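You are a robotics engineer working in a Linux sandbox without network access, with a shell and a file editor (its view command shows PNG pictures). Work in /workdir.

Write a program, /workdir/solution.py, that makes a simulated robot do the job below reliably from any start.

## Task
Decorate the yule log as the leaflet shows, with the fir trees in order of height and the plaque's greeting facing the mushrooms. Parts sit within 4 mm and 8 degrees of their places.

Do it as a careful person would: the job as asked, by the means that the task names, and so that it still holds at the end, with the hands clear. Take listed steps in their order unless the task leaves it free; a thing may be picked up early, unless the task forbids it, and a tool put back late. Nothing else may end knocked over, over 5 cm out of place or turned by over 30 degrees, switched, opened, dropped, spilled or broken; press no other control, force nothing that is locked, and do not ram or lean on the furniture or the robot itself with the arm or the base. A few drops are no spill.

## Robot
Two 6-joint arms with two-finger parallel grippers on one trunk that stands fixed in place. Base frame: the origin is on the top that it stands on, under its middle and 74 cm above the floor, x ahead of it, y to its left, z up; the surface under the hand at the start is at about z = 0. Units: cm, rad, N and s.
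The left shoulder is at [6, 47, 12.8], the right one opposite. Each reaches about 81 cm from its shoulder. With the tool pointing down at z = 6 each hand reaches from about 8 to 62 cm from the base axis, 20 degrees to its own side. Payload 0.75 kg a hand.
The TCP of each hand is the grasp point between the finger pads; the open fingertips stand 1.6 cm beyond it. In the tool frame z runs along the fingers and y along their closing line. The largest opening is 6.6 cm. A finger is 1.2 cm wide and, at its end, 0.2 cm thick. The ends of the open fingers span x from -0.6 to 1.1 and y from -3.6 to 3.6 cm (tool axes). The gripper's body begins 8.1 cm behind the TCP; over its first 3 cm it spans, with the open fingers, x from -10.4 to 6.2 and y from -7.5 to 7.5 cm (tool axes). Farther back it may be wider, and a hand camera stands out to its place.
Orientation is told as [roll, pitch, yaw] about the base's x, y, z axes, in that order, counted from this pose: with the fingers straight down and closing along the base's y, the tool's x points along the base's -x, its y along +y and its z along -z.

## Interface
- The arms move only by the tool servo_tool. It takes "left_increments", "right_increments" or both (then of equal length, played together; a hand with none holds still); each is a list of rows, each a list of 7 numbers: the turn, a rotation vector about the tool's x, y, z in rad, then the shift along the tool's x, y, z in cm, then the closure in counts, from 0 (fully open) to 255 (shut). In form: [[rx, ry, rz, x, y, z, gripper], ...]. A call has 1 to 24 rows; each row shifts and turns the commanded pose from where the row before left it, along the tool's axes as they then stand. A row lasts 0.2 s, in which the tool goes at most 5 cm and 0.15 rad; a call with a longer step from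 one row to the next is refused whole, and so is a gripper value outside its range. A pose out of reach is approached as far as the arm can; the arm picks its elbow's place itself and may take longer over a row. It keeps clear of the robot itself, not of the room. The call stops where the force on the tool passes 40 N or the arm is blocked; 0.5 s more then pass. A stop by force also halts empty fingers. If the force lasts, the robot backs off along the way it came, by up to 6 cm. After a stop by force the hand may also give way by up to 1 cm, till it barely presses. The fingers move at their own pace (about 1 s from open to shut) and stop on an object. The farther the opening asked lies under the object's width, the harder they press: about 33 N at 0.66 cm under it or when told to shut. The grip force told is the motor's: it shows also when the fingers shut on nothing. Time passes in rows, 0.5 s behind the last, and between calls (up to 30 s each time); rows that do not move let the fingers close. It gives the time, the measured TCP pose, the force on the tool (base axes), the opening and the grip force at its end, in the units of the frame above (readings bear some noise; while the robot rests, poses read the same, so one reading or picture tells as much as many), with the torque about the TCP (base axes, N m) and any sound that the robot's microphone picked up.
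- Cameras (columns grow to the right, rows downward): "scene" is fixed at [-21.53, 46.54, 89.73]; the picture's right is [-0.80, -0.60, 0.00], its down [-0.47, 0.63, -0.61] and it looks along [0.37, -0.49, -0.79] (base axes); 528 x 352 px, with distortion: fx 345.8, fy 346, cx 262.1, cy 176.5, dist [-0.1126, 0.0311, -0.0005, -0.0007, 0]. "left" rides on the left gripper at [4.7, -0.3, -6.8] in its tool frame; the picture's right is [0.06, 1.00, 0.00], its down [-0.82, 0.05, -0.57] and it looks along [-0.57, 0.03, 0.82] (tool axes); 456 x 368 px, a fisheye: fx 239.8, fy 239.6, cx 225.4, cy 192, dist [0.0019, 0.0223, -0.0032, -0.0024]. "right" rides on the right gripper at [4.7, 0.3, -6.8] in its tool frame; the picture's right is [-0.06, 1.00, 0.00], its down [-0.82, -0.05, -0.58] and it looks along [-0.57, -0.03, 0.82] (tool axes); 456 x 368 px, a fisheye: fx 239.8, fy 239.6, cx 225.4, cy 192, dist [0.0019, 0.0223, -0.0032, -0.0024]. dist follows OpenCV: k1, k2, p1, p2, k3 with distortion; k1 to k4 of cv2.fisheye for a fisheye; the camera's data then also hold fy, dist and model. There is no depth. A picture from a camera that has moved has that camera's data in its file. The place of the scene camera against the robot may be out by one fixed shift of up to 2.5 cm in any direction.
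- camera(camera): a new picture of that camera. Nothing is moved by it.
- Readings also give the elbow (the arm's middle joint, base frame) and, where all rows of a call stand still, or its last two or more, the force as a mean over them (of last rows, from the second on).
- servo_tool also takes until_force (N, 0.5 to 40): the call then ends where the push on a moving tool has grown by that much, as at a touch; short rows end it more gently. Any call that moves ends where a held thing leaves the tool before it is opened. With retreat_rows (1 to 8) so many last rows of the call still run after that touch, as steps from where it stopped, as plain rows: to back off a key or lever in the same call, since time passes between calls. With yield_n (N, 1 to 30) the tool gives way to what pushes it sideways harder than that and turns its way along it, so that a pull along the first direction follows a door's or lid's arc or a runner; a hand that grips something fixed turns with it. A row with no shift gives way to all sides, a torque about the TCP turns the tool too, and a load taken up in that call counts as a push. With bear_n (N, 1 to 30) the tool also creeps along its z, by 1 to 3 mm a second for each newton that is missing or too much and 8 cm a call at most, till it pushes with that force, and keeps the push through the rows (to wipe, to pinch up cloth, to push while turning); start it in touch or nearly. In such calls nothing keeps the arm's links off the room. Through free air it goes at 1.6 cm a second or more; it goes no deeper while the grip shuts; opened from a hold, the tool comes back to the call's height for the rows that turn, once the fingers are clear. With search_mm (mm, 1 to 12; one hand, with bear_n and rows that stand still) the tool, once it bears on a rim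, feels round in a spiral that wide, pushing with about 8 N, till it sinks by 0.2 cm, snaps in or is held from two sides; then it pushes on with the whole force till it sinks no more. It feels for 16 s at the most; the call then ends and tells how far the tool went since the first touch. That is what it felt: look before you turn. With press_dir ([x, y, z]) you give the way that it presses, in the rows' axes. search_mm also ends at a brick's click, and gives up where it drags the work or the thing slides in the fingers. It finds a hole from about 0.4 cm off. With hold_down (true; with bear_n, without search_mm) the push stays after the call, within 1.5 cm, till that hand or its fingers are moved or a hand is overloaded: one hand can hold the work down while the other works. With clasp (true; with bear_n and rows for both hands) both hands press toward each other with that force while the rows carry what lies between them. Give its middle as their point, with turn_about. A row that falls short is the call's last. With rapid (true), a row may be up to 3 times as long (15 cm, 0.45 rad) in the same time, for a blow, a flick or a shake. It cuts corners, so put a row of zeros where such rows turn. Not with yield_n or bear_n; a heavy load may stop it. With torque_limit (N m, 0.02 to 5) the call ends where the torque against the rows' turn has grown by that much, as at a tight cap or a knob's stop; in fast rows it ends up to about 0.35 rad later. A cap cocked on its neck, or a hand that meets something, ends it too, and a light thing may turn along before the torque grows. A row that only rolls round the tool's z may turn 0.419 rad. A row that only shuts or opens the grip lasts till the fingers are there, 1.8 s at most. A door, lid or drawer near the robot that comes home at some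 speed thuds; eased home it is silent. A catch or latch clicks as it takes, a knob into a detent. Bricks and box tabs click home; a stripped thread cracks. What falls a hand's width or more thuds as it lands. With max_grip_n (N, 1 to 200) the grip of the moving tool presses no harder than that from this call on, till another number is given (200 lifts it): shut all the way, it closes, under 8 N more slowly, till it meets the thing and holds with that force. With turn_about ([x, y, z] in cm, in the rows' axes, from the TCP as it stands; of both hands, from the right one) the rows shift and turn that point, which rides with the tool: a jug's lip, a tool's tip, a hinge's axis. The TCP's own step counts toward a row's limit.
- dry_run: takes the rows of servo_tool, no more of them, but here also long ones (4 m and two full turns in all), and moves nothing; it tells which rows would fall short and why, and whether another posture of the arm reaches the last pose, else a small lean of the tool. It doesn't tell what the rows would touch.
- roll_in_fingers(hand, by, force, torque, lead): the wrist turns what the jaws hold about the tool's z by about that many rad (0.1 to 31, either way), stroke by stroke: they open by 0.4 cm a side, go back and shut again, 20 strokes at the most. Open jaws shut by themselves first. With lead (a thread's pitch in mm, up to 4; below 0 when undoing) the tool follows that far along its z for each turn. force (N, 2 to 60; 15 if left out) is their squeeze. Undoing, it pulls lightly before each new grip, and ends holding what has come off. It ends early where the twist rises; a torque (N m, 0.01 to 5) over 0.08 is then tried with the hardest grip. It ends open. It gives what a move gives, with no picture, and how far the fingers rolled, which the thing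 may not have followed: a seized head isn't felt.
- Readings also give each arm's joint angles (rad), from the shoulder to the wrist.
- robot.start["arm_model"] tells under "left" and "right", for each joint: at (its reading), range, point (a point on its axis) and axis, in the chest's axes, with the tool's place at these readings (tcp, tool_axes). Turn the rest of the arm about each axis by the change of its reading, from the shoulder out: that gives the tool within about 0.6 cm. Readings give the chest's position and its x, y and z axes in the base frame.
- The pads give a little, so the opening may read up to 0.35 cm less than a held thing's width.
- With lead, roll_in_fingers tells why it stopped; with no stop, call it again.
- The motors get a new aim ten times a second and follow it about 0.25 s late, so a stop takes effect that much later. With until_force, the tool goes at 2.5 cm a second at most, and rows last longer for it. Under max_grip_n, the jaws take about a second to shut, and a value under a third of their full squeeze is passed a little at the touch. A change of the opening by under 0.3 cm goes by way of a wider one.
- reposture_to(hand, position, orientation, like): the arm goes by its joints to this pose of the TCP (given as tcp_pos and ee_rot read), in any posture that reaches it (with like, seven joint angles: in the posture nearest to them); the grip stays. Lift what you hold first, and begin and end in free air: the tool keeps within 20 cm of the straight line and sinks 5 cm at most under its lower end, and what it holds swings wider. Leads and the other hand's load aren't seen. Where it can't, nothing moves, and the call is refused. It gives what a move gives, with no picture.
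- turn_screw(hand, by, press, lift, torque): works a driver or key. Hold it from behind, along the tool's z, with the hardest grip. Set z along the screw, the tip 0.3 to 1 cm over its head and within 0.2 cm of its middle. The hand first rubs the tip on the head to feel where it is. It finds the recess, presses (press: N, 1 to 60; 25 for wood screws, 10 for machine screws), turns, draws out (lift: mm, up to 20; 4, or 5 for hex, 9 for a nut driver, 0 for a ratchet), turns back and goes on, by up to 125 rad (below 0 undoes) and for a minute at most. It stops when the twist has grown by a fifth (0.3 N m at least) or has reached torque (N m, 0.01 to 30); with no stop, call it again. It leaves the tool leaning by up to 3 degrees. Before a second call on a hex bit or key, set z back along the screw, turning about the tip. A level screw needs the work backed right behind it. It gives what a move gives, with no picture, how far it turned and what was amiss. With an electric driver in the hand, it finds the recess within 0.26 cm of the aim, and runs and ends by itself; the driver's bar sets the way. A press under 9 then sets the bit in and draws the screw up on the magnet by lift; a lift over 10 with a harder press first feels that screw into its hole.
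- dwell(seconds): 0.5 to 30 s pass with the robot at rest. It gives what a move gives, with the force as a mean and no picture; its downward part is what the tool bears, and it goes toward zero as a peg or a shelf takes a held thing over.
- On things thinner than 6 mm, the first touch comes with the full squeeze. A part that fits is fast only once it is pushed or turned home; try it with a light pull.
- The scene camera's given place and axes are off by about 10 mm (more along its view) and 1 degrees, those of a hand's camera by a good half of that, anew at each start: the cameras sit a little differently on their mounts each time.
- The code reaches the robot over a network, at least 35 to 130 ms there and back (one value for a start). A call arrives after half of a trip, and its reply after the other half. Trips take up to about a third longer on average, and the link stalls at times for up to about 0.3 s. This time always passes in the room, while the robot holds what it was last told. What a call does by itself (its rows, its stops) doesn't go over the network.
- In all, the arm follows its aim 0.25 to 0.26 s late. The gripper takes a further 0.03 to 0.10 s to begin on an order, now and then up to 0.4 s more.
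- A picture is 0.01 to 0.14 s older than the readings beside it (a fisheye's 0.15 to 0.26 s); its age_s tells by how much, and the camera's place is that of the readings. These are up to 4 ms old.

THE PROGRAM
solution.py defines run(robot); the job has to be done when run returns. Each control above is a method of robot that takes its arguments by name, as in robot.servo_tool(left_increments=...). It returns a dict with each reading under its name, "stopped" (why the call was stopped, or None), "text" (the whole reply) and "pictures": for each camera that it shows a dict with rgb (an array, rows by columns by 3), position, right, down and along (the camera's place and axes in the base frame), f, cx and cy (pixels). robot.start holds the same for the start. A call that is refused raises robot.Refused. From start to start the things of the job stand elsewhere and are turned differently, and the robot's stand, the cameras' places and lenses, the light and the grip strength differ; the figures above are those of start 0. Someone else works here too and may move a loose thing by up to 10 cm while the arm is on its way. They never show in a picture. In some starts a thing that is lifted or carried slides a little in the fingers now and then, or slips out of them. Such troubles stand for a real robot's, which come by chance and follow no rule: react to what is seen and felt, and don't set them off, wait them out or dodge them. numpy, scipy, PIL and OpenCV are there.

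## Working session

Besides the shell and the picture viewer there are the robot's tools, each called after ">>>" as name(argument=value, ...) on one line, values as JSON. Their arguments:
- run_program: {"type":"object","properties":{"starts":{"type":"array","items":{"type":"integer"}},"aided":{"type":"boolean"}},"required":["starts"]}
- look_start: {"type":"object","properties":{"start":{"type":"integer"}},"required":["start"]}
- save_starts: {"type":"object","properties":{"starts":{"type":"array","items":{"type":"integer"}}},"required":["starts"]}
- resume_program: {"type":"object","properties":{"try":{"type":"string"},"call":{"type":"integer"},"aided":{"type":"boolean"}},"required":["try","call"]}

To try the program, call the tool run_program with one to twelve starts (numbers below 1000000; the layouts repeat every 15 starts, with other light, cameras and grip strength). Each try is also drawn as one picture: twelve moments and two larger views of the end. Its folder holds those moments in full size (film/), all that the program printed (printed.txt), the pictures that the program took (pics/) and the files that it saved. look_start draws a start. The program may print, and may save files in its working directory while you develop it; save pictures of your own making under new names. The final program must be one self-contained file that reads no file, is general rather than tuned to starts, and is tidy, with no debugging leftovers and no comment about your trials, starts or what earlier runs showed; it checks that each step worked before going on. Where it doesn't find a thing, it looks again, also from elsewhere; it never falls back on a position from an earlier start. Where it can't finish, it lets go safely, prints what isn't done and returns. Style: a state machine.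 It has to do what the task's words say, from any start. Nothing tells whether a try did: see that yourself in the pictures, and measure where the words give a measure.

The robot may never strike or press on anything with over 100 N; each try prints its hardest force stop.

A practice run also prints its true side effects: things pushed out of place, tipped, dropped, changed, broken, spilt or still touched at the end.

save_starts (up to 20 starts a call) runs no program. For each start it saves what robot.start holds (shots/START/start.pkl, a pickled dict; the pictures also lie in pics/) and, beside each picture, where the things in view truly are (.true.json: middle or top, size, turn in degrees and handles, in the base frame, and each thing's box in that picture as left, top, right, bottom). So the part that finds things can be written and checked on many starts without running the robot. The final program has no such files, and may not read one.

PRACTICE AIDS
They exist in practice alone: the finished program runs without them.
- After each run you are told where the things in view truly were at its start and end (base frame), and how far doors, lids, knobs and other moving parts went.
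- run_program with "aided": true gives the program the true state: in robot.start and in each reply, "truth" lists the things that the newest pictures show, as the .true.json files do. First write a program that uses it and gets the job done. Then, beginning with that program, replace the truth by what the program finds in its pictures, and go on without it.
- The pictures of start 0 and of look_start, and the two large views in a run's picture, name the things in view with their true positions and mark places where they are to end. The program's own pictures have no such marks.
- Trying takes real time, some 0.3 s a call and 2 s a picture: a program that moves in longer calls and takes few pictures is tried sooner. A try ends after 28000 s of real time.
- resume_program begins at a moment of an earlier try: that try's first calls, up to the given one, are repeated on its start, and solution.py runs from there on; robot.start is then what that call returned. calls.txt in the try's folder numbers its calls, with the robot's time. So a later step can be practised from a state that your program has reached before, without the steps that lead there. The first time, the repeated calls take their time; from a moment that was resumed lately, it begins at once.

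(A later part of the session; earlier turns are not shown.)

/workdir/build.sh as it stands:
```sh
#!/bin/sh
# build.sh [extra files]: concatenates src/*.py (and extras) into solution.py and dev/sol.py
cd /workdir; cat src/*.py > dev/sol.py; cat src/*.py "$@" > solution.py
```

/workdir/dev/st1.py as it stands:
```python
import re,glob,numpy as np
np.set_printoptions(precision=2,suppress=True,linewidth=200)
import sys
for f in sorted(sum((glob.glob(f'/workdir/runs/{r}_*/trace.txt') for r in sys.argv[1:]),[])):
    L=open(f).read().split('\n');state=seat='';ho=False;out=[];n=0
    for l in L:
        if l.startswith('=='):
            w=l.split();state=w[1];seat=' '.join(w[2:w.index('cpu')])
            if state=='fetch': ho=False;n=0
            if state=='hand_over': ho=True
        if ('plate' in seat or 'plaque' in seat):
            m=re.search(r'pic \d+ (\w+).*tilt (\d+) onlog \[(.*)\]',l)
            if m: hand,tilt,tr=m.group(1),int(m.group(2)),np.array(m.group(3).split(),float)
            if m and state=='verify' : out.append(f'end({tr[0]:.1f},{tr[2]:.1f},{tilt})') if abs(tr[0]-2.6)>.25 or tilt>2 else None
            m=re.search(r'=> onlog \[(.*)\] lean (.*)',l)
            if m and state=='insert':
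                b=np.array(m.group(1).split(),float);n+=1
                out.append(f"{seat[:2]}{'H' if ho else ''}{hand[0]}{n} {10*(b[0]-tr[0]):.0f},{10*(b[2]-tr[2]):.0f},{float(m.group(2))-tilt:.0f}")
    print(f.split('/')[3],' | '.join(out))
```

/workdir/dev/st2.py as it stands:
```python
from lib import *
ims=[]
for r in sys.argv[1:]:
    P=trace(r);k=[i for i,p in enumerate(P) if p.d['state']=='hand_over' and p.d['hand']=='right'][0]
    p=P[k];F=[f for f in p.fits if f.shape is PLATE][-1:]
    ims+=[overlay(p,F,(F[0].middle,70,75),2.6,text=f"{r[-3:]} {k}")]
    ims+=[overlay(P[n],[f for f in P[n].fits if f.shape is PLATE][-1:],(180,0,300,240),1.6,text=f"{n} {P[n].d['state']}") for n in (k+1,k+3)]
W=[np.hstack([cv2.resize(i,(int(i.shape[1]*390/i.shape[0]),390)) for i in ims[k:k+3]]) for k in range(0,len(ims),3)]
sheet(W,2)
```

>>> run_program(starts=[114,71,65,52,116,123,58,66,68,60,70,74], aided=true)

```text
start 114: the program ran to its end; ended at 228 s after 101 calls; force stops 0; side effects: none; picture: runs/048_start114/film.png
truly, at the start (base frame, cm): chocolate end plate middle [28.7, 30.8, 4.6], turned -69.0 degrees; chocolate end plate middle [30.6, 25.6, 4.6], turned -69.0 degrees; greeting plaque middle [32.6, 20.5, 2.7], turned 21.0 degrees; tall fir tree middle [21.7, -31.7, 4.8], turned 92.0 degrees; medium fir tree middle [21.9, -38.2, 4.3], turned 92.0 degrees; small fir tree middle [21.5, -25.1, 3.9], turned 92.0 degrees; mushroom stem middle [0.3, 32.1, 1.7], turned 94.0 degrees; mushroom cap middle [2.0, -19.2, 0.9], turned 87.0 degrees; mushroom stem middle [15.7, 23.4, 1.7], turned 85.0 degrees; mushroom cap middle [10.3, -33.0, 0.9], turned 121.0 degrees; mushroom stem middle [3.0, 19.6, 1.7], turned 96.0 degrees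; mushroom cap middle [0.4, -29.8, 0.9], turned 112.0 degrees; yule log leaflet middle [34.3, -9.8, 14.5], turned -87.0 degrees; yule log middle [16.5, -2.2, 3.8], turned -90.0 degrees; tree block middle [21.7, -31.7, 1.5], turned -88.0 degrees; chocolate rack middle [30.6, 25.6, 0.9], turned -69.0 degrees
truly, at the end (base frame, cm): chocolate end plate middle [19.1, -15.1, 4.8], turned 90.0 degrees; tall fir tree middle [21.7, -31.7, 4.8], turned 92.0 degrees; medium fir tree middle [21.9, -38.2, 4.3], turned 92.0 degrees; small fir tree middle [21.5, -25.1, 3.9], turned 92.0 degrees; mushroom stem middle [0.3, 32.1, 1.7], turned 94.0 degrees; mushroom cap middle [2.0, -19.2, 0.9], turned 87.0 degrees; mushroom stem middle [15.7, 23.4, 1.7], turned 85.0 degrees; mushroom cap middle [10.3, -33.0, 0.9], turned 121.0 degrees; mushroom stem middle [3.0, 19.6, 1.7], turned 96.0 degrees; mushroom cap middle [0.4, -29.8, 0.9], turned 112.0 degrees; yule log middle [16.5, -2.2, 3.8], turned -90.0 degrees; yule log leaflet middle [34.3, -9.8, 14.5], turned -87.0 degrees; tree block middle [21.7, -31.7, 1.5], turned -88.0 degrees

start 71: the program ran to its end; ended at 237 s after 107 calls; force stops 0; side effects: none; picture: runs/048_start71/film.png
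truly, at the start (base frame, cm): chocolate end plate middle [16.8, 35.2, 4.6], turned -72.0 degrees; chocolate end plate middle [18.4, 29.9, 4.6], turned -72.0 degrees; greeting plaque middle [20.1, 24.7, 2.7], turned 18.0 degrees; tall fir tree middle [20.1, -31.7, 4.8], turned 85.0 degrees; medium fir tree middle [19.5, -38.3, 4.3], turned 85.0 degrees; small fir tree middle [20.7, -25.1, 3.9], turned 85.0 degrees; mushroom stem middle [2.5, 32.4, 1.7], turned 69.0 degrees; mushroom cap middle [3.9, -24.3, 0.9], turned 110.0 degrees; mushroom stem middle [7.8, 26.6, 1.7], turned 62.0 degrees; mushroom cap middle [10.0, -29.1, 0.9], turned 120.0 degrees; mushroom stem middle [5.0, 13.8, 1.7], turned 128.0 degrees; mushroom cap middle [0.1, -34.2, 0.9], turned 65.0 degrees; yule log leaflet middle [34.0, -7.8, 14.5], turned -92.0 degrees; yule log middle [16.5, -2.2, 3.8], turned -90.0 degrees; chocolate rack middle [18.4, 29.9, 0.9], turned -72.0 degrees; tree block middle [20.1, -31.7, 1.5], turned -95.0 degrees
truly, at the end (base frame, cm): chocolate end plate middle [19.0, -15.1, 4.8], turned -90.0 degrees; chocolate end plate middle [18.4, 29.9, 4.6], turned -72.0 degrees; greeting plaque middle [20.1, 24.7, 2.7], turned 18.0 degrees; tall fir tree middle [20.1, -31.7, 4.8], turned 85.0 degrees; medium fir tree middle [19.5, -38.3, 4.3], turned 85.0 degrees; small fir tree middle [20.7, -25.1, 3.9], turned 85.0 degrees; mushroom stem middle [2.5, 32.4, 1.7], turned 69.0 degrees; mushroom cap middle [3.9, -24.3, 0.9], turned 110.0 degrees; mushroom stem middle [7.8, 26.6, 1.7], turned 62.0 degrees; mushroom cap middle [10.0, -29.1, 0.9], turned 120.0 degrees; mushroom stem middle [5.0, 13.8, 1.7], turned 128.0 degrees; mushroom cap middle [0.1, -34.2, 0.9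], turned 65.0 degrees; yule log middle [16.5, -2.2, 3.8], turned -90.0 degrees; yule log leaflet middle [34.0, -7.8, 14.5], turned -92.0 degrees; tree block middle [20.1, -31.7, 1.5], turned -95.0 degrees; chocolate rack middle [18.4, 29.9, 0.9], turned -72.0 degrees

start 65: the program ran to its end; ended at 232 s after 104 calls; force stops 0; side effects: none; picture: runs/048_start65/film.png
truly, at the start (base frame, cm): chocolate end plate middle [16.5, 32.6, 4.6], turned -79.0 degrees; chocolate end plate middle [17.6, 27.2, 4.6], turned -79.0 degrees; greeting plaque middle [18.6, 21.8, 2.7], turned 11.0 degrees; tall fir tree middle [25.0, -34.8, 4.8], turned 68.0 degrees; medium fir tree middle [22.6, -40.9, 4.3], turned 68.0 degrees; small fir tree middle [27.5, -28.7, 3.9], turned 68.0 degrees; mushroom stem middle [2.0, 29.9, 1.7], turned 93.0 degrees; mushroom cap middle [14.7, -22.5, 0.9], turned 128.0 degrees; mushroom stem middle [2.8, 25.3, 1.7], turned 99.0 degrees; mushroom cap middle [7.0, -32.2, 0.9], turned 87.0 degrees; mushroom stem middle [4.0, 17.6, 1.7], turned 94.0 degrees; mushroom cap middle [14.2, -35.0, 0.9], turned 99.0 degrees; yule log leaflet middle [34.6, -1.6, 14.5], turned -89.0 degrees; yule log middle [16.5, -2.2, 3.8], turned -90.0 degrees; tree block middle [25.0, -34.8, 1.5], turned -112.0 degrees; chocolate rack middle [17.6, 27.2, 0.9], turned -79.0 degrees
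truly, at the end (base frame, cm): chocolate end plate middle [19.0, -15.1, 4.8], turned -90.0 degrees; chocolate end plate middle [17.6, 27.2, 4.6], turned -79.0 degrees; greeting plaque middle [18.6, 21.8, 2.7], turned 11.0 degrees; tall fir tree middle [25.0, -34.8, 4.8], turned 68.0 degrees; medium fir tree middle [22.6, -40.9, 4.3], turned 68.0 degrees; small fir tree middle [27.5, -28.7, 3.9], turned 68.0 degrees; mushroom stem middle [2.0, 29.9, 1.7], turned 93.0 degrees; mushroom cap middle [14.7, -22.5, 0.9], turned 128.0 degrees; mushroom stem middle [2.8, 25.3, 1.7], turned 99.0 degrees; mushroom cap middle [7.0, -32.2, 0.9], turned 87.0 degrees; mushroom stem middle [4.0, 17.6, 1.7], turned 94.0 degrees; mushroom cap middle [14.2, -35.0, 0.9], turned 99.0 degrees; yule log middle [16.5, -2.2, 3.8], turned -90.0 degrees; yule log leaflet middle [34.6, -1.6, 14.5], turned -89.0 degrees; chocolate rack middle [17.6, 27.2, 0.9], turned -79.0 degrees; tree block middle [25.0, -34.8, 1.5], turned -112.0 degrees

start 52: the program ran to its end; ended at 239 s after 107 calls; force stops 0; side effects: none; picture: runs/048_start52/film.png
truly, at the start (base frame, cm): chocolate end plate middle [17.6, 37.2, 4.6], turned -93.0 degrees; chocolate end plate middle [17.4, 31.7, 4.6], turned -93.0 degrees; greeting plaque middle [17.1, 26.2, 2.7], turned -3.0 degrees; tall fir tree middle [20.2, -31.2, 4.8], turned 104.0 degrees; medium fir tree middle [21.8, -37.6, 4.3], turned 104.0 degrees; small fir tree middle [18.6, -24.8, 3.9], turned 104.0 degrees; mushroom stem middle [-0.5, 20.9, 1.7], turned 126.0 degrees; mushroom cap middle [4.1, -17.2, 0.9], turned 68.0 degrees; mushroom stem middle [9.0, 27.8, 1.7], turned 121.0 degrees; mushroom cap middle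 [10.9, -32.7, 0.9], turned 52.0 degrees; mushroom stem middle [9.1, 21.5, 1.7], turned 118.0 degrees; mushroom cap middle [2.5, -34.3, 0.9], turned 88.0 degrees; yule log leaflet middle [36.2, -8.0, 14.5], turned -88.0 degrees; tree block middle [20.2, -31.2, 1.5], turned -76.0 degrees; yule log middle [16.5, -2.2, 3.8], turned -90.0 degrees; chocolate rack middle [17.4, 31.7, 0.9], turned -93.0 degrees
truly, at the end (base frame, cm): chocolate end plate middle [19.1, -15.0, 4.8], turned -90.0 degrees; chocolate end plate middle [17.4, 31.7, 4.6], turned -93.0 degrees; greeting plaque middle [17.1, 26.2, 2.7], turned -3.0 degrees; tall fir tree middle [20.2, -31.2, 4.8], turned 104.0 degrees; medium fir tree middle [21.8, -37.6, 4.3], turned 104.0 degrees; small fir tree middle [18.6, -24.8, 3.9], turned 104.0 degrees; mushroom stem middle [-0.5, 20.9, 1.7], turned 126.0 degrees; mushroom cap middle [4.1, -17.2, 0.9], turned 68.0 degrees; mushroom stem middle [9.0, 27.8, 1.7], turned 121.0 degrees; mushroom cap middle [10.9, -32.7, 0.9], turned 52.0 degrees; mushroom stem middle [9.1, 21.5, 1.7], turned 118.0 degrees; mushroom cap middle [2.5, -34.3, 0.9], turned 88.0 degrees; yule log middle [16.5, -2.2, 3.8], turned -90.0 degrees; yule log leaflet middle [36.2, -8.0, 14.5], turned -88.0 degrees; tree block middle [20.2, -31.2, 1.5], turned -76.0 degrees; chocolate rack middle [17.4, 31.7, 0.9], turned -93.0 degrees

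start 116: the program ran to its end; ended at 225 s after 103 calls; force stops 0; side effects: none; picture: runs/048_start116/film.png
truly, at the start (base frame, cm): chocolate end plate middle [16.8, 35.2, 4.6], turned -72.0 degrees; chocolate end plate middle [18.4, 29.9, 4.6], turned -72.0 degrees; greeting plaque middle [20.1, 24.7, 2.7], turned 18.0 degrees; tall fir tree middle [20.1, -31.7, 4.8], turned 85.0 degrees; medium fir tree middle [19.5, -38.3, 4.3], turned 85.0 degrees; small fir tree middle [20.7, -25.1, 3.9], turned 85.0 degrees; mushroom stem middle [2.5, 32.4, 1.7], turned 69.0 degrees; mushroom cap middle [3.9, -24.3, 0.9], turned 110.0 degrees; mushroom stem middle [7.8, 26.6, 1.7], turned 62.0 degrees; mushroom cap middle [10.0, -29.1, 0.9], turned 120.0 degrees; mushroom stem middle [5.0, 13.8, 1.7], turned 128.0 degrees; mushroom cap middle [0.1, -34.2, 0.9], turned 65.0 degrees; yule log leaflet middle [34.0, -7.8, 14.5], turned -92.0 degrees; yule log middle [16.5, -2.2, 3.8], turned -90.0 degrees; chocolate rack middle [18.4, 29.9, 0.9], turned -72.0 degrees; tree block middle [20.1, -31.7, 1.5], turned -95.0 degrees
truly, at the end (base frame, cm): chocolate end plate middle [19.1, -15.1, 4.8], turned -90.0 degrees; chocolate end plate middle [18.4, 29.9, 4.6], turned -72.0 degrees; greeting plaque middle [20.1, 24.7, 2.7], turned 18.0 degrees; tall fir tree middle [20.1, -31.7, 4.8], turned 85.0 degrees; medium fir tree middle [19.5, -38.3, 4.3], turned 85.0 degrees; small fir tree middle [20.7, -25.1, 3.9], turned 85.0 degrees; mushroom stem middle [2.5, 32.4, 1.7], turned 69.0 degrees; mushroom cap middle [3.9, -24.3, 0.9], turned 110.0 degrees; mushroom stem middle [7.8, 26.6, 1.7], turned 62.0 degrees; mushroom cap middle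 [10.0, -29.1, 0.9], turned 120.0 degrees; mushroom stem middle [5.0, 13.8, 1.7], turned 128.0 degrees; mushroom cap middle [0.1, -34.2, 0.9], turned 65.0 degrees; yule log middle [16.5, -2.2, 3.8], turned -90.0 degrees; yule log leaflet middle [34.0, -7.8, 14.5], turned -92.0 degrees; tree block middle [20.1, -31.7, 1.5], turned -95.0 degrees; chocolate rack middle [18.4, 29.9, 0.9], turned -72.0 degrees

start 123: the program ran to its end; ended at 232 s after 107 calls; force stops 0; side effects: none; picture: runs/048_start123/film.png
truly, at the start (base frame, cm): chocolate end plate middle [26.2, 36.7, 4.6], turned -69.0 degrees; chocolate end plate middle [28.2, 31.5, 4.6], turned -69.0 degrees; greeting plaque middle [30.2, 26.4, 2.7], turned 21.0 degrees; tall fir tree middle [20.0, -30.9, 4.8], turned 76.0 degrees; medium fir tree middle [18.3, -37.2, 4.3], turned 76.0 degrees; small fir tree middle [21.6, -24.5, 3.9], turned 76.0 degrees; mushroom stem middle [1.2, 30.7, 1.7], turned 54.0 degrees; mushroom cap middle [7.6, -19.1, 0.9], turned 126.0 degrees; mushroom stem middle [13.8, 24.5, 1.7], turned 68.0 degrees; mushroom cap middle [7.4, -26.2, 0.9], turned 77.0 degrees; mushroom stem middle [4.2, 19.5, 1.7], turned 120.0 degrees; mushroom cap middle [-0.1, -30.8, 0.9], turned 75.0 degrees; yule log leaflet middle [35.9, -3.6, 14.5], turned -93.0 degrees; chocolate rack middle [28.2, 31.5, 0.9], turned -69.0 degrees; yule log middle [16.5, 2.8, 3.8], turned -90.0 degrees; tree block middle [20.0, -30.9, 1.5], turned -104.0 degrees
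truly, at the end (base frame, cm): chocolate end plate middle [26.2, 36.7, 4.6], turned -69.0 degrees; chocolate end plate middle [19.1, -10.1, 4.8], turned 90.0 degrees; greeting plaque middle [30.2, 26.4, 2.7], turned 21.0 degrees; tall fir tree middle [20.0, -30.9, 4.8], turned 76.0 degrees; medium fir tree middle [18.3, -37.2, 4.3], turned 76.0 degrees; small fir tree middle [21.6, -24.5, 3.9], turned 76.0 degrees; mushroom stem middle [1.2, 30.7, 1.7], turned 54.0 degrees; mushroom cap middle [7.6, -19.1, 0.9], turned 126.0 degrees; mushroom cap middle [7.4, -26.2, 0.9], turned 77.0 degrees; mushroom stem middle [4.2, 19.5, 1.7], turned 120.0 degrees; mushroom cap middle [-0.1, -30.8, 0.9], turned 75.0 degrees; yule log middle [16.5, 2.8, 3.8], turned -90.0 degrees; yule log leaflet middle [35.9, -3.6, 14.5], turned -93.0 degrees; tree block middle [20.0, -30.9, 1.5], turned -104.0 degrees; chocolate rack middle [28.2, 31.5, 0.9], turned -69.0 degrees

start 58: the program ran to its end; ended at 218 s after 102 calls; force stops 0; side effects: none; picture: runs/048_start58/film.png
truly, at the start (base frame, cm): chocolate end plate middle [18.6, 29.8, 4.6], turned -81.0 degrees; chocolate end plate middle [19.4, 24.4, 4.6], turned -81.0 degrees; greeting plaque middle [20.3, 18.9, 2.7], turned 9.0 degrees; tall fir tree middle [21.8, -34.1, 4.8], turned 71.0 degrees; medium fir tree middle [19.7, -40.4, 4.3], turned 71.0 degrees; small fir tree middle [23.9, -27.9, 3.9], turned 71.0 degrees; mushroom stem middle [9.1, 33.0, 1.7], turned 90.0 degrees; mushroom cap middle [1.7, -21.0, 0.9], turned 109.0 degrees; mushroom stem middle [-0.6, 26.1, 1.7], turned 105.0 degrees; mushroom cap middle [9.2, -22.7, 0.9], turned 108.0 degrees; mushroom stem middle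 [-1.4, 10.5, 1.7], turned 77.0 degrees; mushroom cap middle [8.4, -28.9, 0.9], turned 83.0 degrees; yule log leaflet middle [34.8, 5.6, 14.5], turned -87.0 degrees; tree block middle [21.8, -34.1, 1.5], turned -109.0 degrees; chocolate rack middle [19.4, 24.4, 0.9], turned -81.0 degrees; yule log middle [16.5, -2.2, 3.8], turned -90.0 degrees
truly, at the end (base frame, cm): chocolate end plate middle [19.0, -15.1, 4.8], turned 90.0 degrees; chocolate end plate middle [19.4, 24.4, 4.6], turned -81.0 degrees; greeting plaque middle [20.3, 18.9, 2.7], turned 9.0 degrees; tall fir tree middle [21.8, -34.1, 4.8], turned 71.0 degrees; medium fir tree middle [19.7, -40.4, 4.3], turned 71.0 degrees; small fir tree middle [23.9, -27.9, 3.9], turned 71.0 degrees; mushroom stem middle [9.1, 33.0, 1.7], turned 90.0 degrees; mushroom cap middle [1.7, -21.0, 0.9], turned 109.0 degrees; mushroom stem middle [-0.6, 26.1, 1.7], turned 105.0 degrees; mushroom cap middle [9.2, -22.7, 0.9], turned 108.0 degrees; mushroom stem middle [-1.4, 10.5, 1.7], turned 77.0 degrees; mushroom cap middle [8.4, -28.9, 0.9], turned 83.0 degrees; yule log middle [16.5, -2.2, 3.8], turned -90.0 degrees; yule log leaflet middle [34.8, 5.6, 14.5], turned -87.0 degrees; tree block middle [21.8, -34.1, 1.5], turned -109.0 degrees; chocolate rack middle [19.4, 24.4, 0.9], turned -81.0 degrees

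start 66: the program ran to its end; ended at 226 s after 104 calls; force stops 0; side effects: none; picture: runs/048_start66/film.png
truly, at the start (base frame, cm): chocolate end plate middle [29.2, 37.7, 4.6], turned -59.0 degrees; chocolate end plate middle [32.0, 33.0, 4.6], turned -59.0 degrees; greeting plaque middle [34.8, 28.2, 2.7], turned 31.0 degrees; tall fir tree middle [20.0, -31.4, 4.8], turned 83.0 degrees; medium fir tree middle [19.2, -38.0, 4.3], turned 83.0 degrees; small fir tree middle [20.8, -24.9, 3.9], turned 83.0 degrees; mushroom stem middle [17.8, 29.9, 1.7], turned 65.0 degrees; mushroom cap middle [3.6, -13.4, 0.9], turned 72.0 degrees; mushroom stem middle [0.9, 32.1, 1.7], turned 96.0 degrees; mushroom cap middle [5.9, -23.8, 0.9], turned 127.0 degrees; mushroom stem middle [1.9, 20.0, 1.7], turned 119.0 degrees; mushroom cap middle [-0.3, -31.3, 0.9], turned 122.0 degrees; yule log leaflet middle [32.9, 0.5, 14.5], turned -90.0 degrees; chocolate rack middle [32.0, 33.0, 0.9], turned -59.0 degrees; tree block middle [20.0, -31.4, 1.5], turned -97.0 degrees; yule log middle [16.5, 2.8, 3.8], turned -90.0 degrees
truly, at the end (base frame, cm): chocolate end plate middle [19.0, -10.1, 4.8], turned 90.0 degrees; chocolate end plate middle [32.0, 33.0, 4.6], turned -59.0 degrees; tall fir tree middle [20.0, -31.4, 4.8], turned 83.0 degrees; medium fir tree middle [19.2, -38.0, 4.3], turned 83.0 degrees; small fir tree middle [20.8, -24.9, 3.9], turned 83.0 degrees; mushroom stem middle [17.8, 29.9, 1.7], turned 65.0 degrees; mushroom cap middle [3.6, -13.4, 0.9], turned 72.0 degrees; mushroom stem middle [0.9, 32.1, 1.7], turned 96.0 degrees; mushroom cap middle [5.9, -23.8, 0.9], turned 127.0 degrees; mushroom stem middle [1.9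, 20.0, 1.7], turned 119.0 degrees; mushroom cap middle [-0.3, -31.3, 0.9], turned 122.0 degrees; yule log middle [16.5, 2.8, 3.8], turned -90.0 degrees; yule log leaflet middle [32.9, 0.5, 14.5], turned -90.0 degrees; tree block middle [20.0, -31.4, 1.5], turned -97.0 degrees; chocolate rack middle [32.0, 33.0, 0.9], turned -59.0 degrees

start 68: the program ran to its end; ended at 243 s after 105 calls; force stops 0; side effects: none; picture: runs/048_start68/film.png
truly, at the start (base frame, cm): chocolate end plate middle [20.2, 37.1, 4.6], turned -92.0 degrees; chocolate end plate middle [20.0, 31.6, 4.6], turned -92.0 degrees; greeting plaque middle [19.7, 26.1, 2.7], turned -2.0 degrees; tall fir tree middle [22.3, -30.2, 4.8], turned 80.0 degrees; medium fir tree middle [21.2, -36.8, 4.3], turned 80.0 degrees; small fir tree middle [23.4, -23.7, 3.9], turned 80.0 degrees; mushroom stem middle [0.5, 25.3, 1.7], turned 59.0 degrees; mushroom cap middle [13.1, -22.7, 0.9], turned 122.0 degrees; mushroom stem middle [3.6, 30.7, 1.7], turned 76.0 degrees; mushroom cap middle [8.6, -33.9, 0.9], turned 94.0 degrees; mushroom stem middle [1.5, 18.2, 1.7], turned 126.0 degrees; mushroom cap middle [1.2, -29.4, 0.9], turned 107.0 degrees; yule log leaflet middle [34.5, 2.7, 14.5], turned -87.0 degrees; yule log middle [16.5, -2.2, 3.8], turned -90.0 degrees; tree block middle [22.3, -30.2, 1.5], turned -100.0 degrees; chocolate rack middle [20.0, 31.6, 0.9], turned -92.0 degrees
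truly, at the end (base frame, cm): chocolate end plate middle [19.0, -15.1, 4.8], turned -90.0 degrees; chocolate end plate middle [20.0, 31.6, 4.6], turned -92.0 degrees; greeting plaque middle [19.7, 26.1, 2.7], turned -2.0 degrees; tall fir tree middle [22.3, -30.2, 4.8], turned 80.0 degrees; medium fir tree middle [21.2, -36.8, 4.3], turned 80.0 degrees; small fir tree middle [23.4, -23.7, 3.9], turned 80.0 degrees; mushroom stem middle [0.5, 25.3, 1.7], turned 59.0 degrees; mushroom cap middle [13.1, -22.7, 0.9], turned 122.0 degrees; mushroom stem middle [3.6, 30.7, 1.7], turned 76.0 degrees; mushroom cap middle [8.6, -33.9, 0.9], turned 94.0 degrees; mushroom stem middle [1.5, 18.2, 1.7], turned 126.0 degrees; mushroom cap middle [1.2, -29.4, 0.9], turned 107.0 degrees; yule log middle [16.5, -2.2, 3.8], turned -90.0 degrees; yule log leaflet middle [34.5, 2.7, 14.5], turned -87.0 degrees; tree block middle [22.3, -30.2, 1.5], turned -100.0 degrees; chocolate rack middle [20.0, 31.6, 0.9], turned -92.0 degrees

start 60: the program ran to its end; ended at 236 s after 104 calls; force stops 0; side effects: none; picture: runs/048_start60/film.png
truly, at the start (base frame, cm): chocolate end plate middle [20.1, 35.7, 4.6], turned -55.0 degrees; chocolate end plate middle [23.2, 31.1, 4.6], turned -55.0 degrees; greeting plaque middle [26.3, 26.6, 2.7], turned 35.0 degrees; tall fir tree middle [26.6, -35.3, 4.8], turned 81.0 degrees; medium fir tree middle [25.6, -41.9, 4.3], turned 81.0 degrees; small fir tree middle [27.6, -28.8, 3.9], turned 81.0 degrees; mushroom stem middle [0.4, 20.5, 1.7], turned 91.0 degrees; mushroom cap middle [3.6, -23.5, 0.9], turned 105.0 degrees; mushroom stem middle [11.6, 25.3, 1.7], turned 114.0 degrees; mushroom cap middle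 [16.9, -22.5, 0.9], turned 101.0 degrees; mushroom stem middle [2.6, 16.5, 1.7], turned 102.0 degrees; mushroom cap middle [2.9, -34.5, 0.9], turned 72.0 degrees; yule log leaflet middle [34.6, -2.1, 14.5], turned -90.0 degrees; yule log middle [16.5, -2.2, 3.8], turned -90.0 degrees; chocolate rack middle [23.2, 31.1, 0.9], turned -55.0 degrees; tree block middle [26.6, -35.3, 1.5], turned -99.0 degrees
truly, at the end (base frame, cm): chocolate end plate middle [19.0, -15.1, 4.8], turned -90.0 degrees; chocolate end plate middle [23.2, 31.1, 4.6], turned -55.0 degrees; greeting plaque middle [26.4, 26.6, 2.7], turned 35.0 degrees; tall fir tree middle [26.6, -35.3, 4.8], turned 81.0 degrees; medium fir tree middle [25.6, -41.9, 4.3], turned 81.0 degrees; small fir tree middle [27.6, -28.8, 3.9], turned 81.0 degrees; mushroom stem middle [0.4, 20.5, 1.7], turned 91.0 degrees; mushroom cap middle [3.6, -23.5, 0.9], turned 105.0 degrees; mushroom stem middle [11.6, 25.3, 1.7], turned 114.0 degrees; mushroom cap middle [16.9, -22.5, 0.9], turned 101.0 degrees; mushroom stem middle [2.6, 16.5, 1.7], turned 102.0 degrees; mushroom cap middle [2.9, -34.5, 0.9], turned 72.0 degrees; yule log middle [16.5, -2.2, 3.8], turned -90.0 degrees; yule log leaflet middle [34.6, -2.1, 14.5], turned -90.0 degrees; chocolate rack middle [23.2, 31.1, 0.9], turned -55.0 degrees; tree block middle [26.6, -35.3, 1.5], turned -99.0 degrees

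start 70: the program ran to its end; ended at 236 s after 104 calls; force stops 0; side effects: none; picture: runs/048_start70/film.png
truly, at the start (base frame, cm): chocolate end plate middle [16.1, 32.0, 4.6], turned -90.0 degrees; chocolate end plate middle [16.1, 26.5, 4.6], turned -90.0 degrees; greeting plaque middle [16.2, 21.0, 2.7], turned 0.0 degrees; tall fir tree middle [19.9, -32.5, 4.8], turned 90.0 degrees; medium fir tree middle [19.8, -39.1, 4.3], turned 90.0 degrees; small fir tree middle [19.9, -25.9, 3.9], turned 90.0 degrees; mushroom stem middle [5.8, 31.3, 1.7], turned 111.0 degrees; mushroom stem middle [1.1, 18.9, 1.7], turned 78.0 degrees; mushroom cap middle [2.4, -30.3, 0.9], turned 60.0 degrees; mushroom stem middle [2.0, 8.3, 1.7], turned 123.0 degrees; mushroom cap middle [11.1, -34.8, 0.9], turned 94.0 degrees; yule log leaflet middle [35.4, 1.6, 14.5], turned -90.0 degrees; yule log middle [16.5, -2.2, 3.8], turned -90.0 degrees; chocolate rack middle [16.1, 26.5, 0.9], turned -90.0 degrees; tree block middle [19.9, -32.5, 1.5], turned -90.0 degrees
truly, at the end (base frame, cm): chocolate end plate middle [19.0, -15.1, 4.8], turned -90.0 degrees; chocolate end plate middle [16.1, 26.5, 4.6], turned -90.0 degrees; greeting plaque middle [16.2, 21.0, 2.7], turned 0.0 degrees; tall fir tree middle [19.9, -32.5, 4.8], turned 90.0 degrees; medium fir tree middle [19.8, -39.1, 4.3], turned 90.0 degrees; small fir tree middle [19.9, -25.9, 3.9], turned 90.0 degrees; mushroom stem middle [5.8, 31.3, 1.7], turned 111.0 degrees; mushroom cap middle [2.1, -17.8, 0.9], turned 110.0 degrees; mushroom stem middle [1.1, 18.9, 1.7], turned 78.0 degrees; mushroom cap middle [2.4, -30.3, 0.9], turned 60.0 degrees; mushroom stem middle [2.0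, 8.3, 1.7], turned 123.0 degrees; mushroom cap middle [11.1, -34.8, 0.9], turned 94.0 degrees; yule log middle [16.5, -2.2, 3.8], turned -90.0 degrees; yule log leaflet middle [35.4, 1.6, 14.5], turned -90.0 degrees; tree block middle [19.9, -32.5, 1.5], turned -90.0 degrees; chocolate rack middle [16.1, 26.5, 0.9], turned -90.0 degrees

start 74: the program ran to its end; ended at 229 s after 102 calls; force stops 0; side effects: none; picture: runs/048_start74/film.png
truly, at the start (base frame, cm): chocolate end plate middle [22.6, 33.0, 4.6], turned -58.0 degrees; chocolate end plate middle [25.6, 28.4, 4.6], turned -58.0 degrees; greeting plaque middle [28.5, 23.7, 2.7], turned 32.0 degrees; tall fir tree middle [23.1, -32.2, 4.8], turned 91.0 degrees; medium fir tree middle [23.3, -38.8, 4.3], turned 91.0 degrees; small fir tree middle [22.9, -25.6, 3.9], turned 91.0 degrees; mushroom stem middle [0.6, 22.7, 1.7], turned 83.0 degrees; mushroom cap middle [2.5, -16.4, 0.9], turned 88.0 degrees; mushroom stem middle [7.5, 27.8, 1.7], turned 115.0 degrees; mushroom cap middle [9.8, -22.9, 0.9], turned 53.0 degrees; mushroom stem middle [11.1, 20.4, 1.7], turned 96.0 degrees; mushroom cap middle [14.4, -31.6, 0.9], turned 59.0 degrees; yule log leaflet middle [36.2, -4.6, 14.5], turned -88.0 degrees; yule log middle [16.5, -2.2, 3.8], turned -90.0 degrees; chocolate rack middle [25.6, 28.4, 0.9], turned -58.0 degrees; tree block middle [23.1, -32.2, 1.5], turned -89.0 degrees
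truly, at the end (base frame, cm): chocolate end plate middle [19.1, -15.1, 4.8], turned 90.0 degrees; chocolate end plate middle [25.6, 28.4, 4.6], turned -58.0 degrees; greeting plaque middle [28.5, 23.7, 2.7], turned 32.0 degrees; tall fir tree middle [23.1, -32.2, 4.8], turned 91.0 degrees; medium fir tree middle [23.3, -38.8, 4.3], turned 91.0 degrees; small fir tree middle [22.9, -25.6, 3.9], turned 91.0 degrees; mushroom stem middle [0.6, 22.7, 1.7], turned 83.0 degrees; mushroom cap middle [2.5, -16.4, 0.9], turned 88.0 degrees; mushroom stem middle [7.5, 27.8, 1.7], turned 115.0 degrees; mushroom cap middle [9.8, -22.9, 0.9], turned 53.0 degrees; mushroom stem middle [11.1, 20.4, 1.7], turned 96.0 degrees; mushroom cap middle [14.4, -31.6, 0.9], turned 59.0 degrees; yule log middle [16.5, -2.2, 3.8], turned -90.0 degrees; yule log leaflet middle [36.2, -4.6, 14.5], turned -88.0 degrees; tree block middle [23.1, -32.2, 1.5], turned -89.0 degrees; chocolate rack middle [25.6, 28.4, 0.9], turned -58.0 degrees
```

```bash
cd /workdir/dev; python st1.py 048 | cut -c1-200; grep -h "TROUBLE\|!!" ../runs/048_*/trace.txt | sort | uniq -c; python st2.py 048_start114 048_start123 048_start71 048_start68
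```

```text
048_start114 riHr1 2,-0,-0
048_start116 riHr1 1,-1,-0
048_start123 riHr1 1,-1,-0
048_start52 riHr1 1,-0,-0
048_start58 riHr1 2,-0,-0
048_start60 riHr1 2,-0,-0
048_start65 riHr1 2,-1,-0
048_start66 riHr1 2,-1,-0
048_start68 riHr1 1,-1,-0
048_start70 riHr1 1,-1,-0
048_start71 riHr1 2,-1,-0
048_start74 riHr1 1,-0,-0
```

View /workdir/view/a.png

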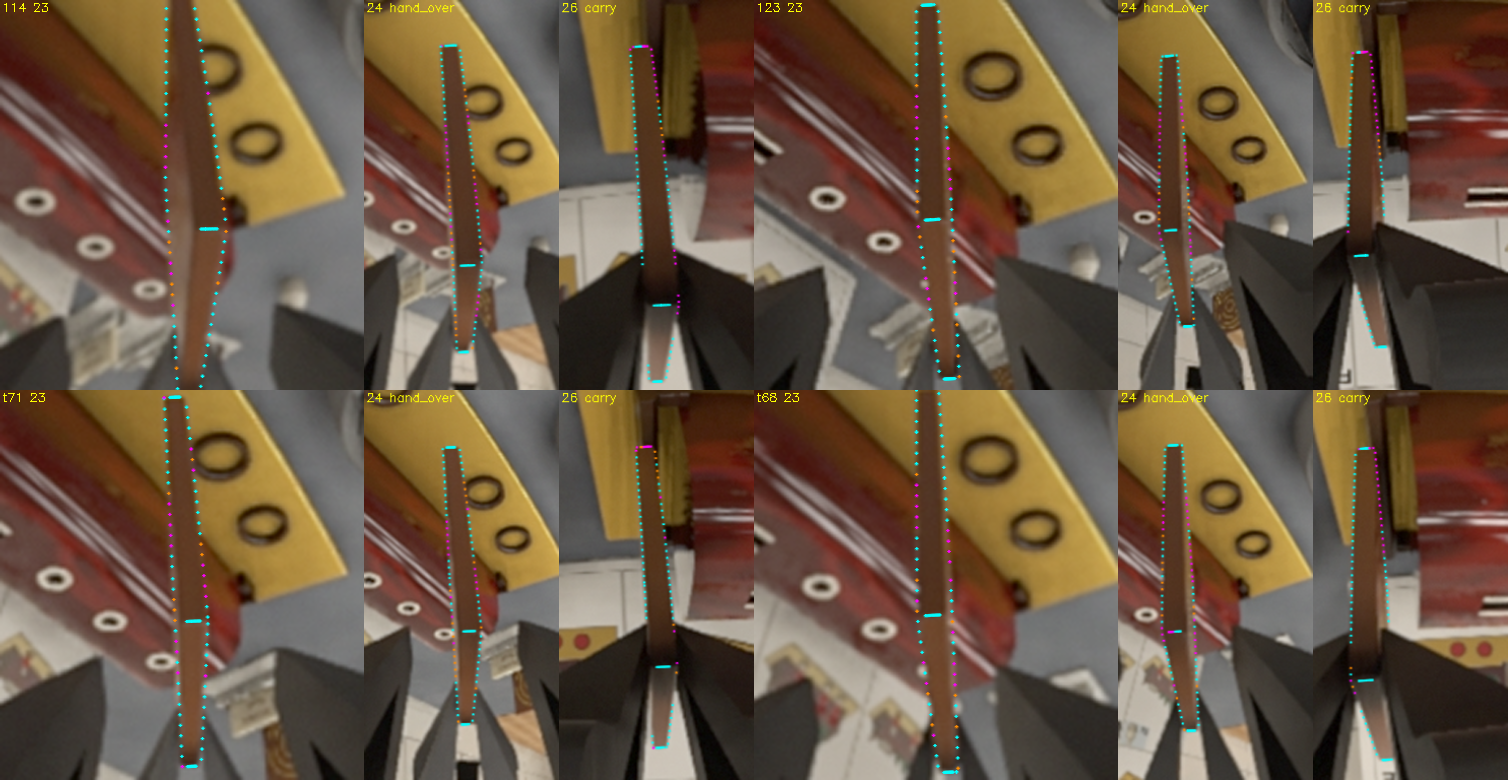

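```bash
cd /workdir; ./build.sh; cp solution.py dev/baseline4.py; ./build.sh dev/trace.py
```

```text
(no output)
```

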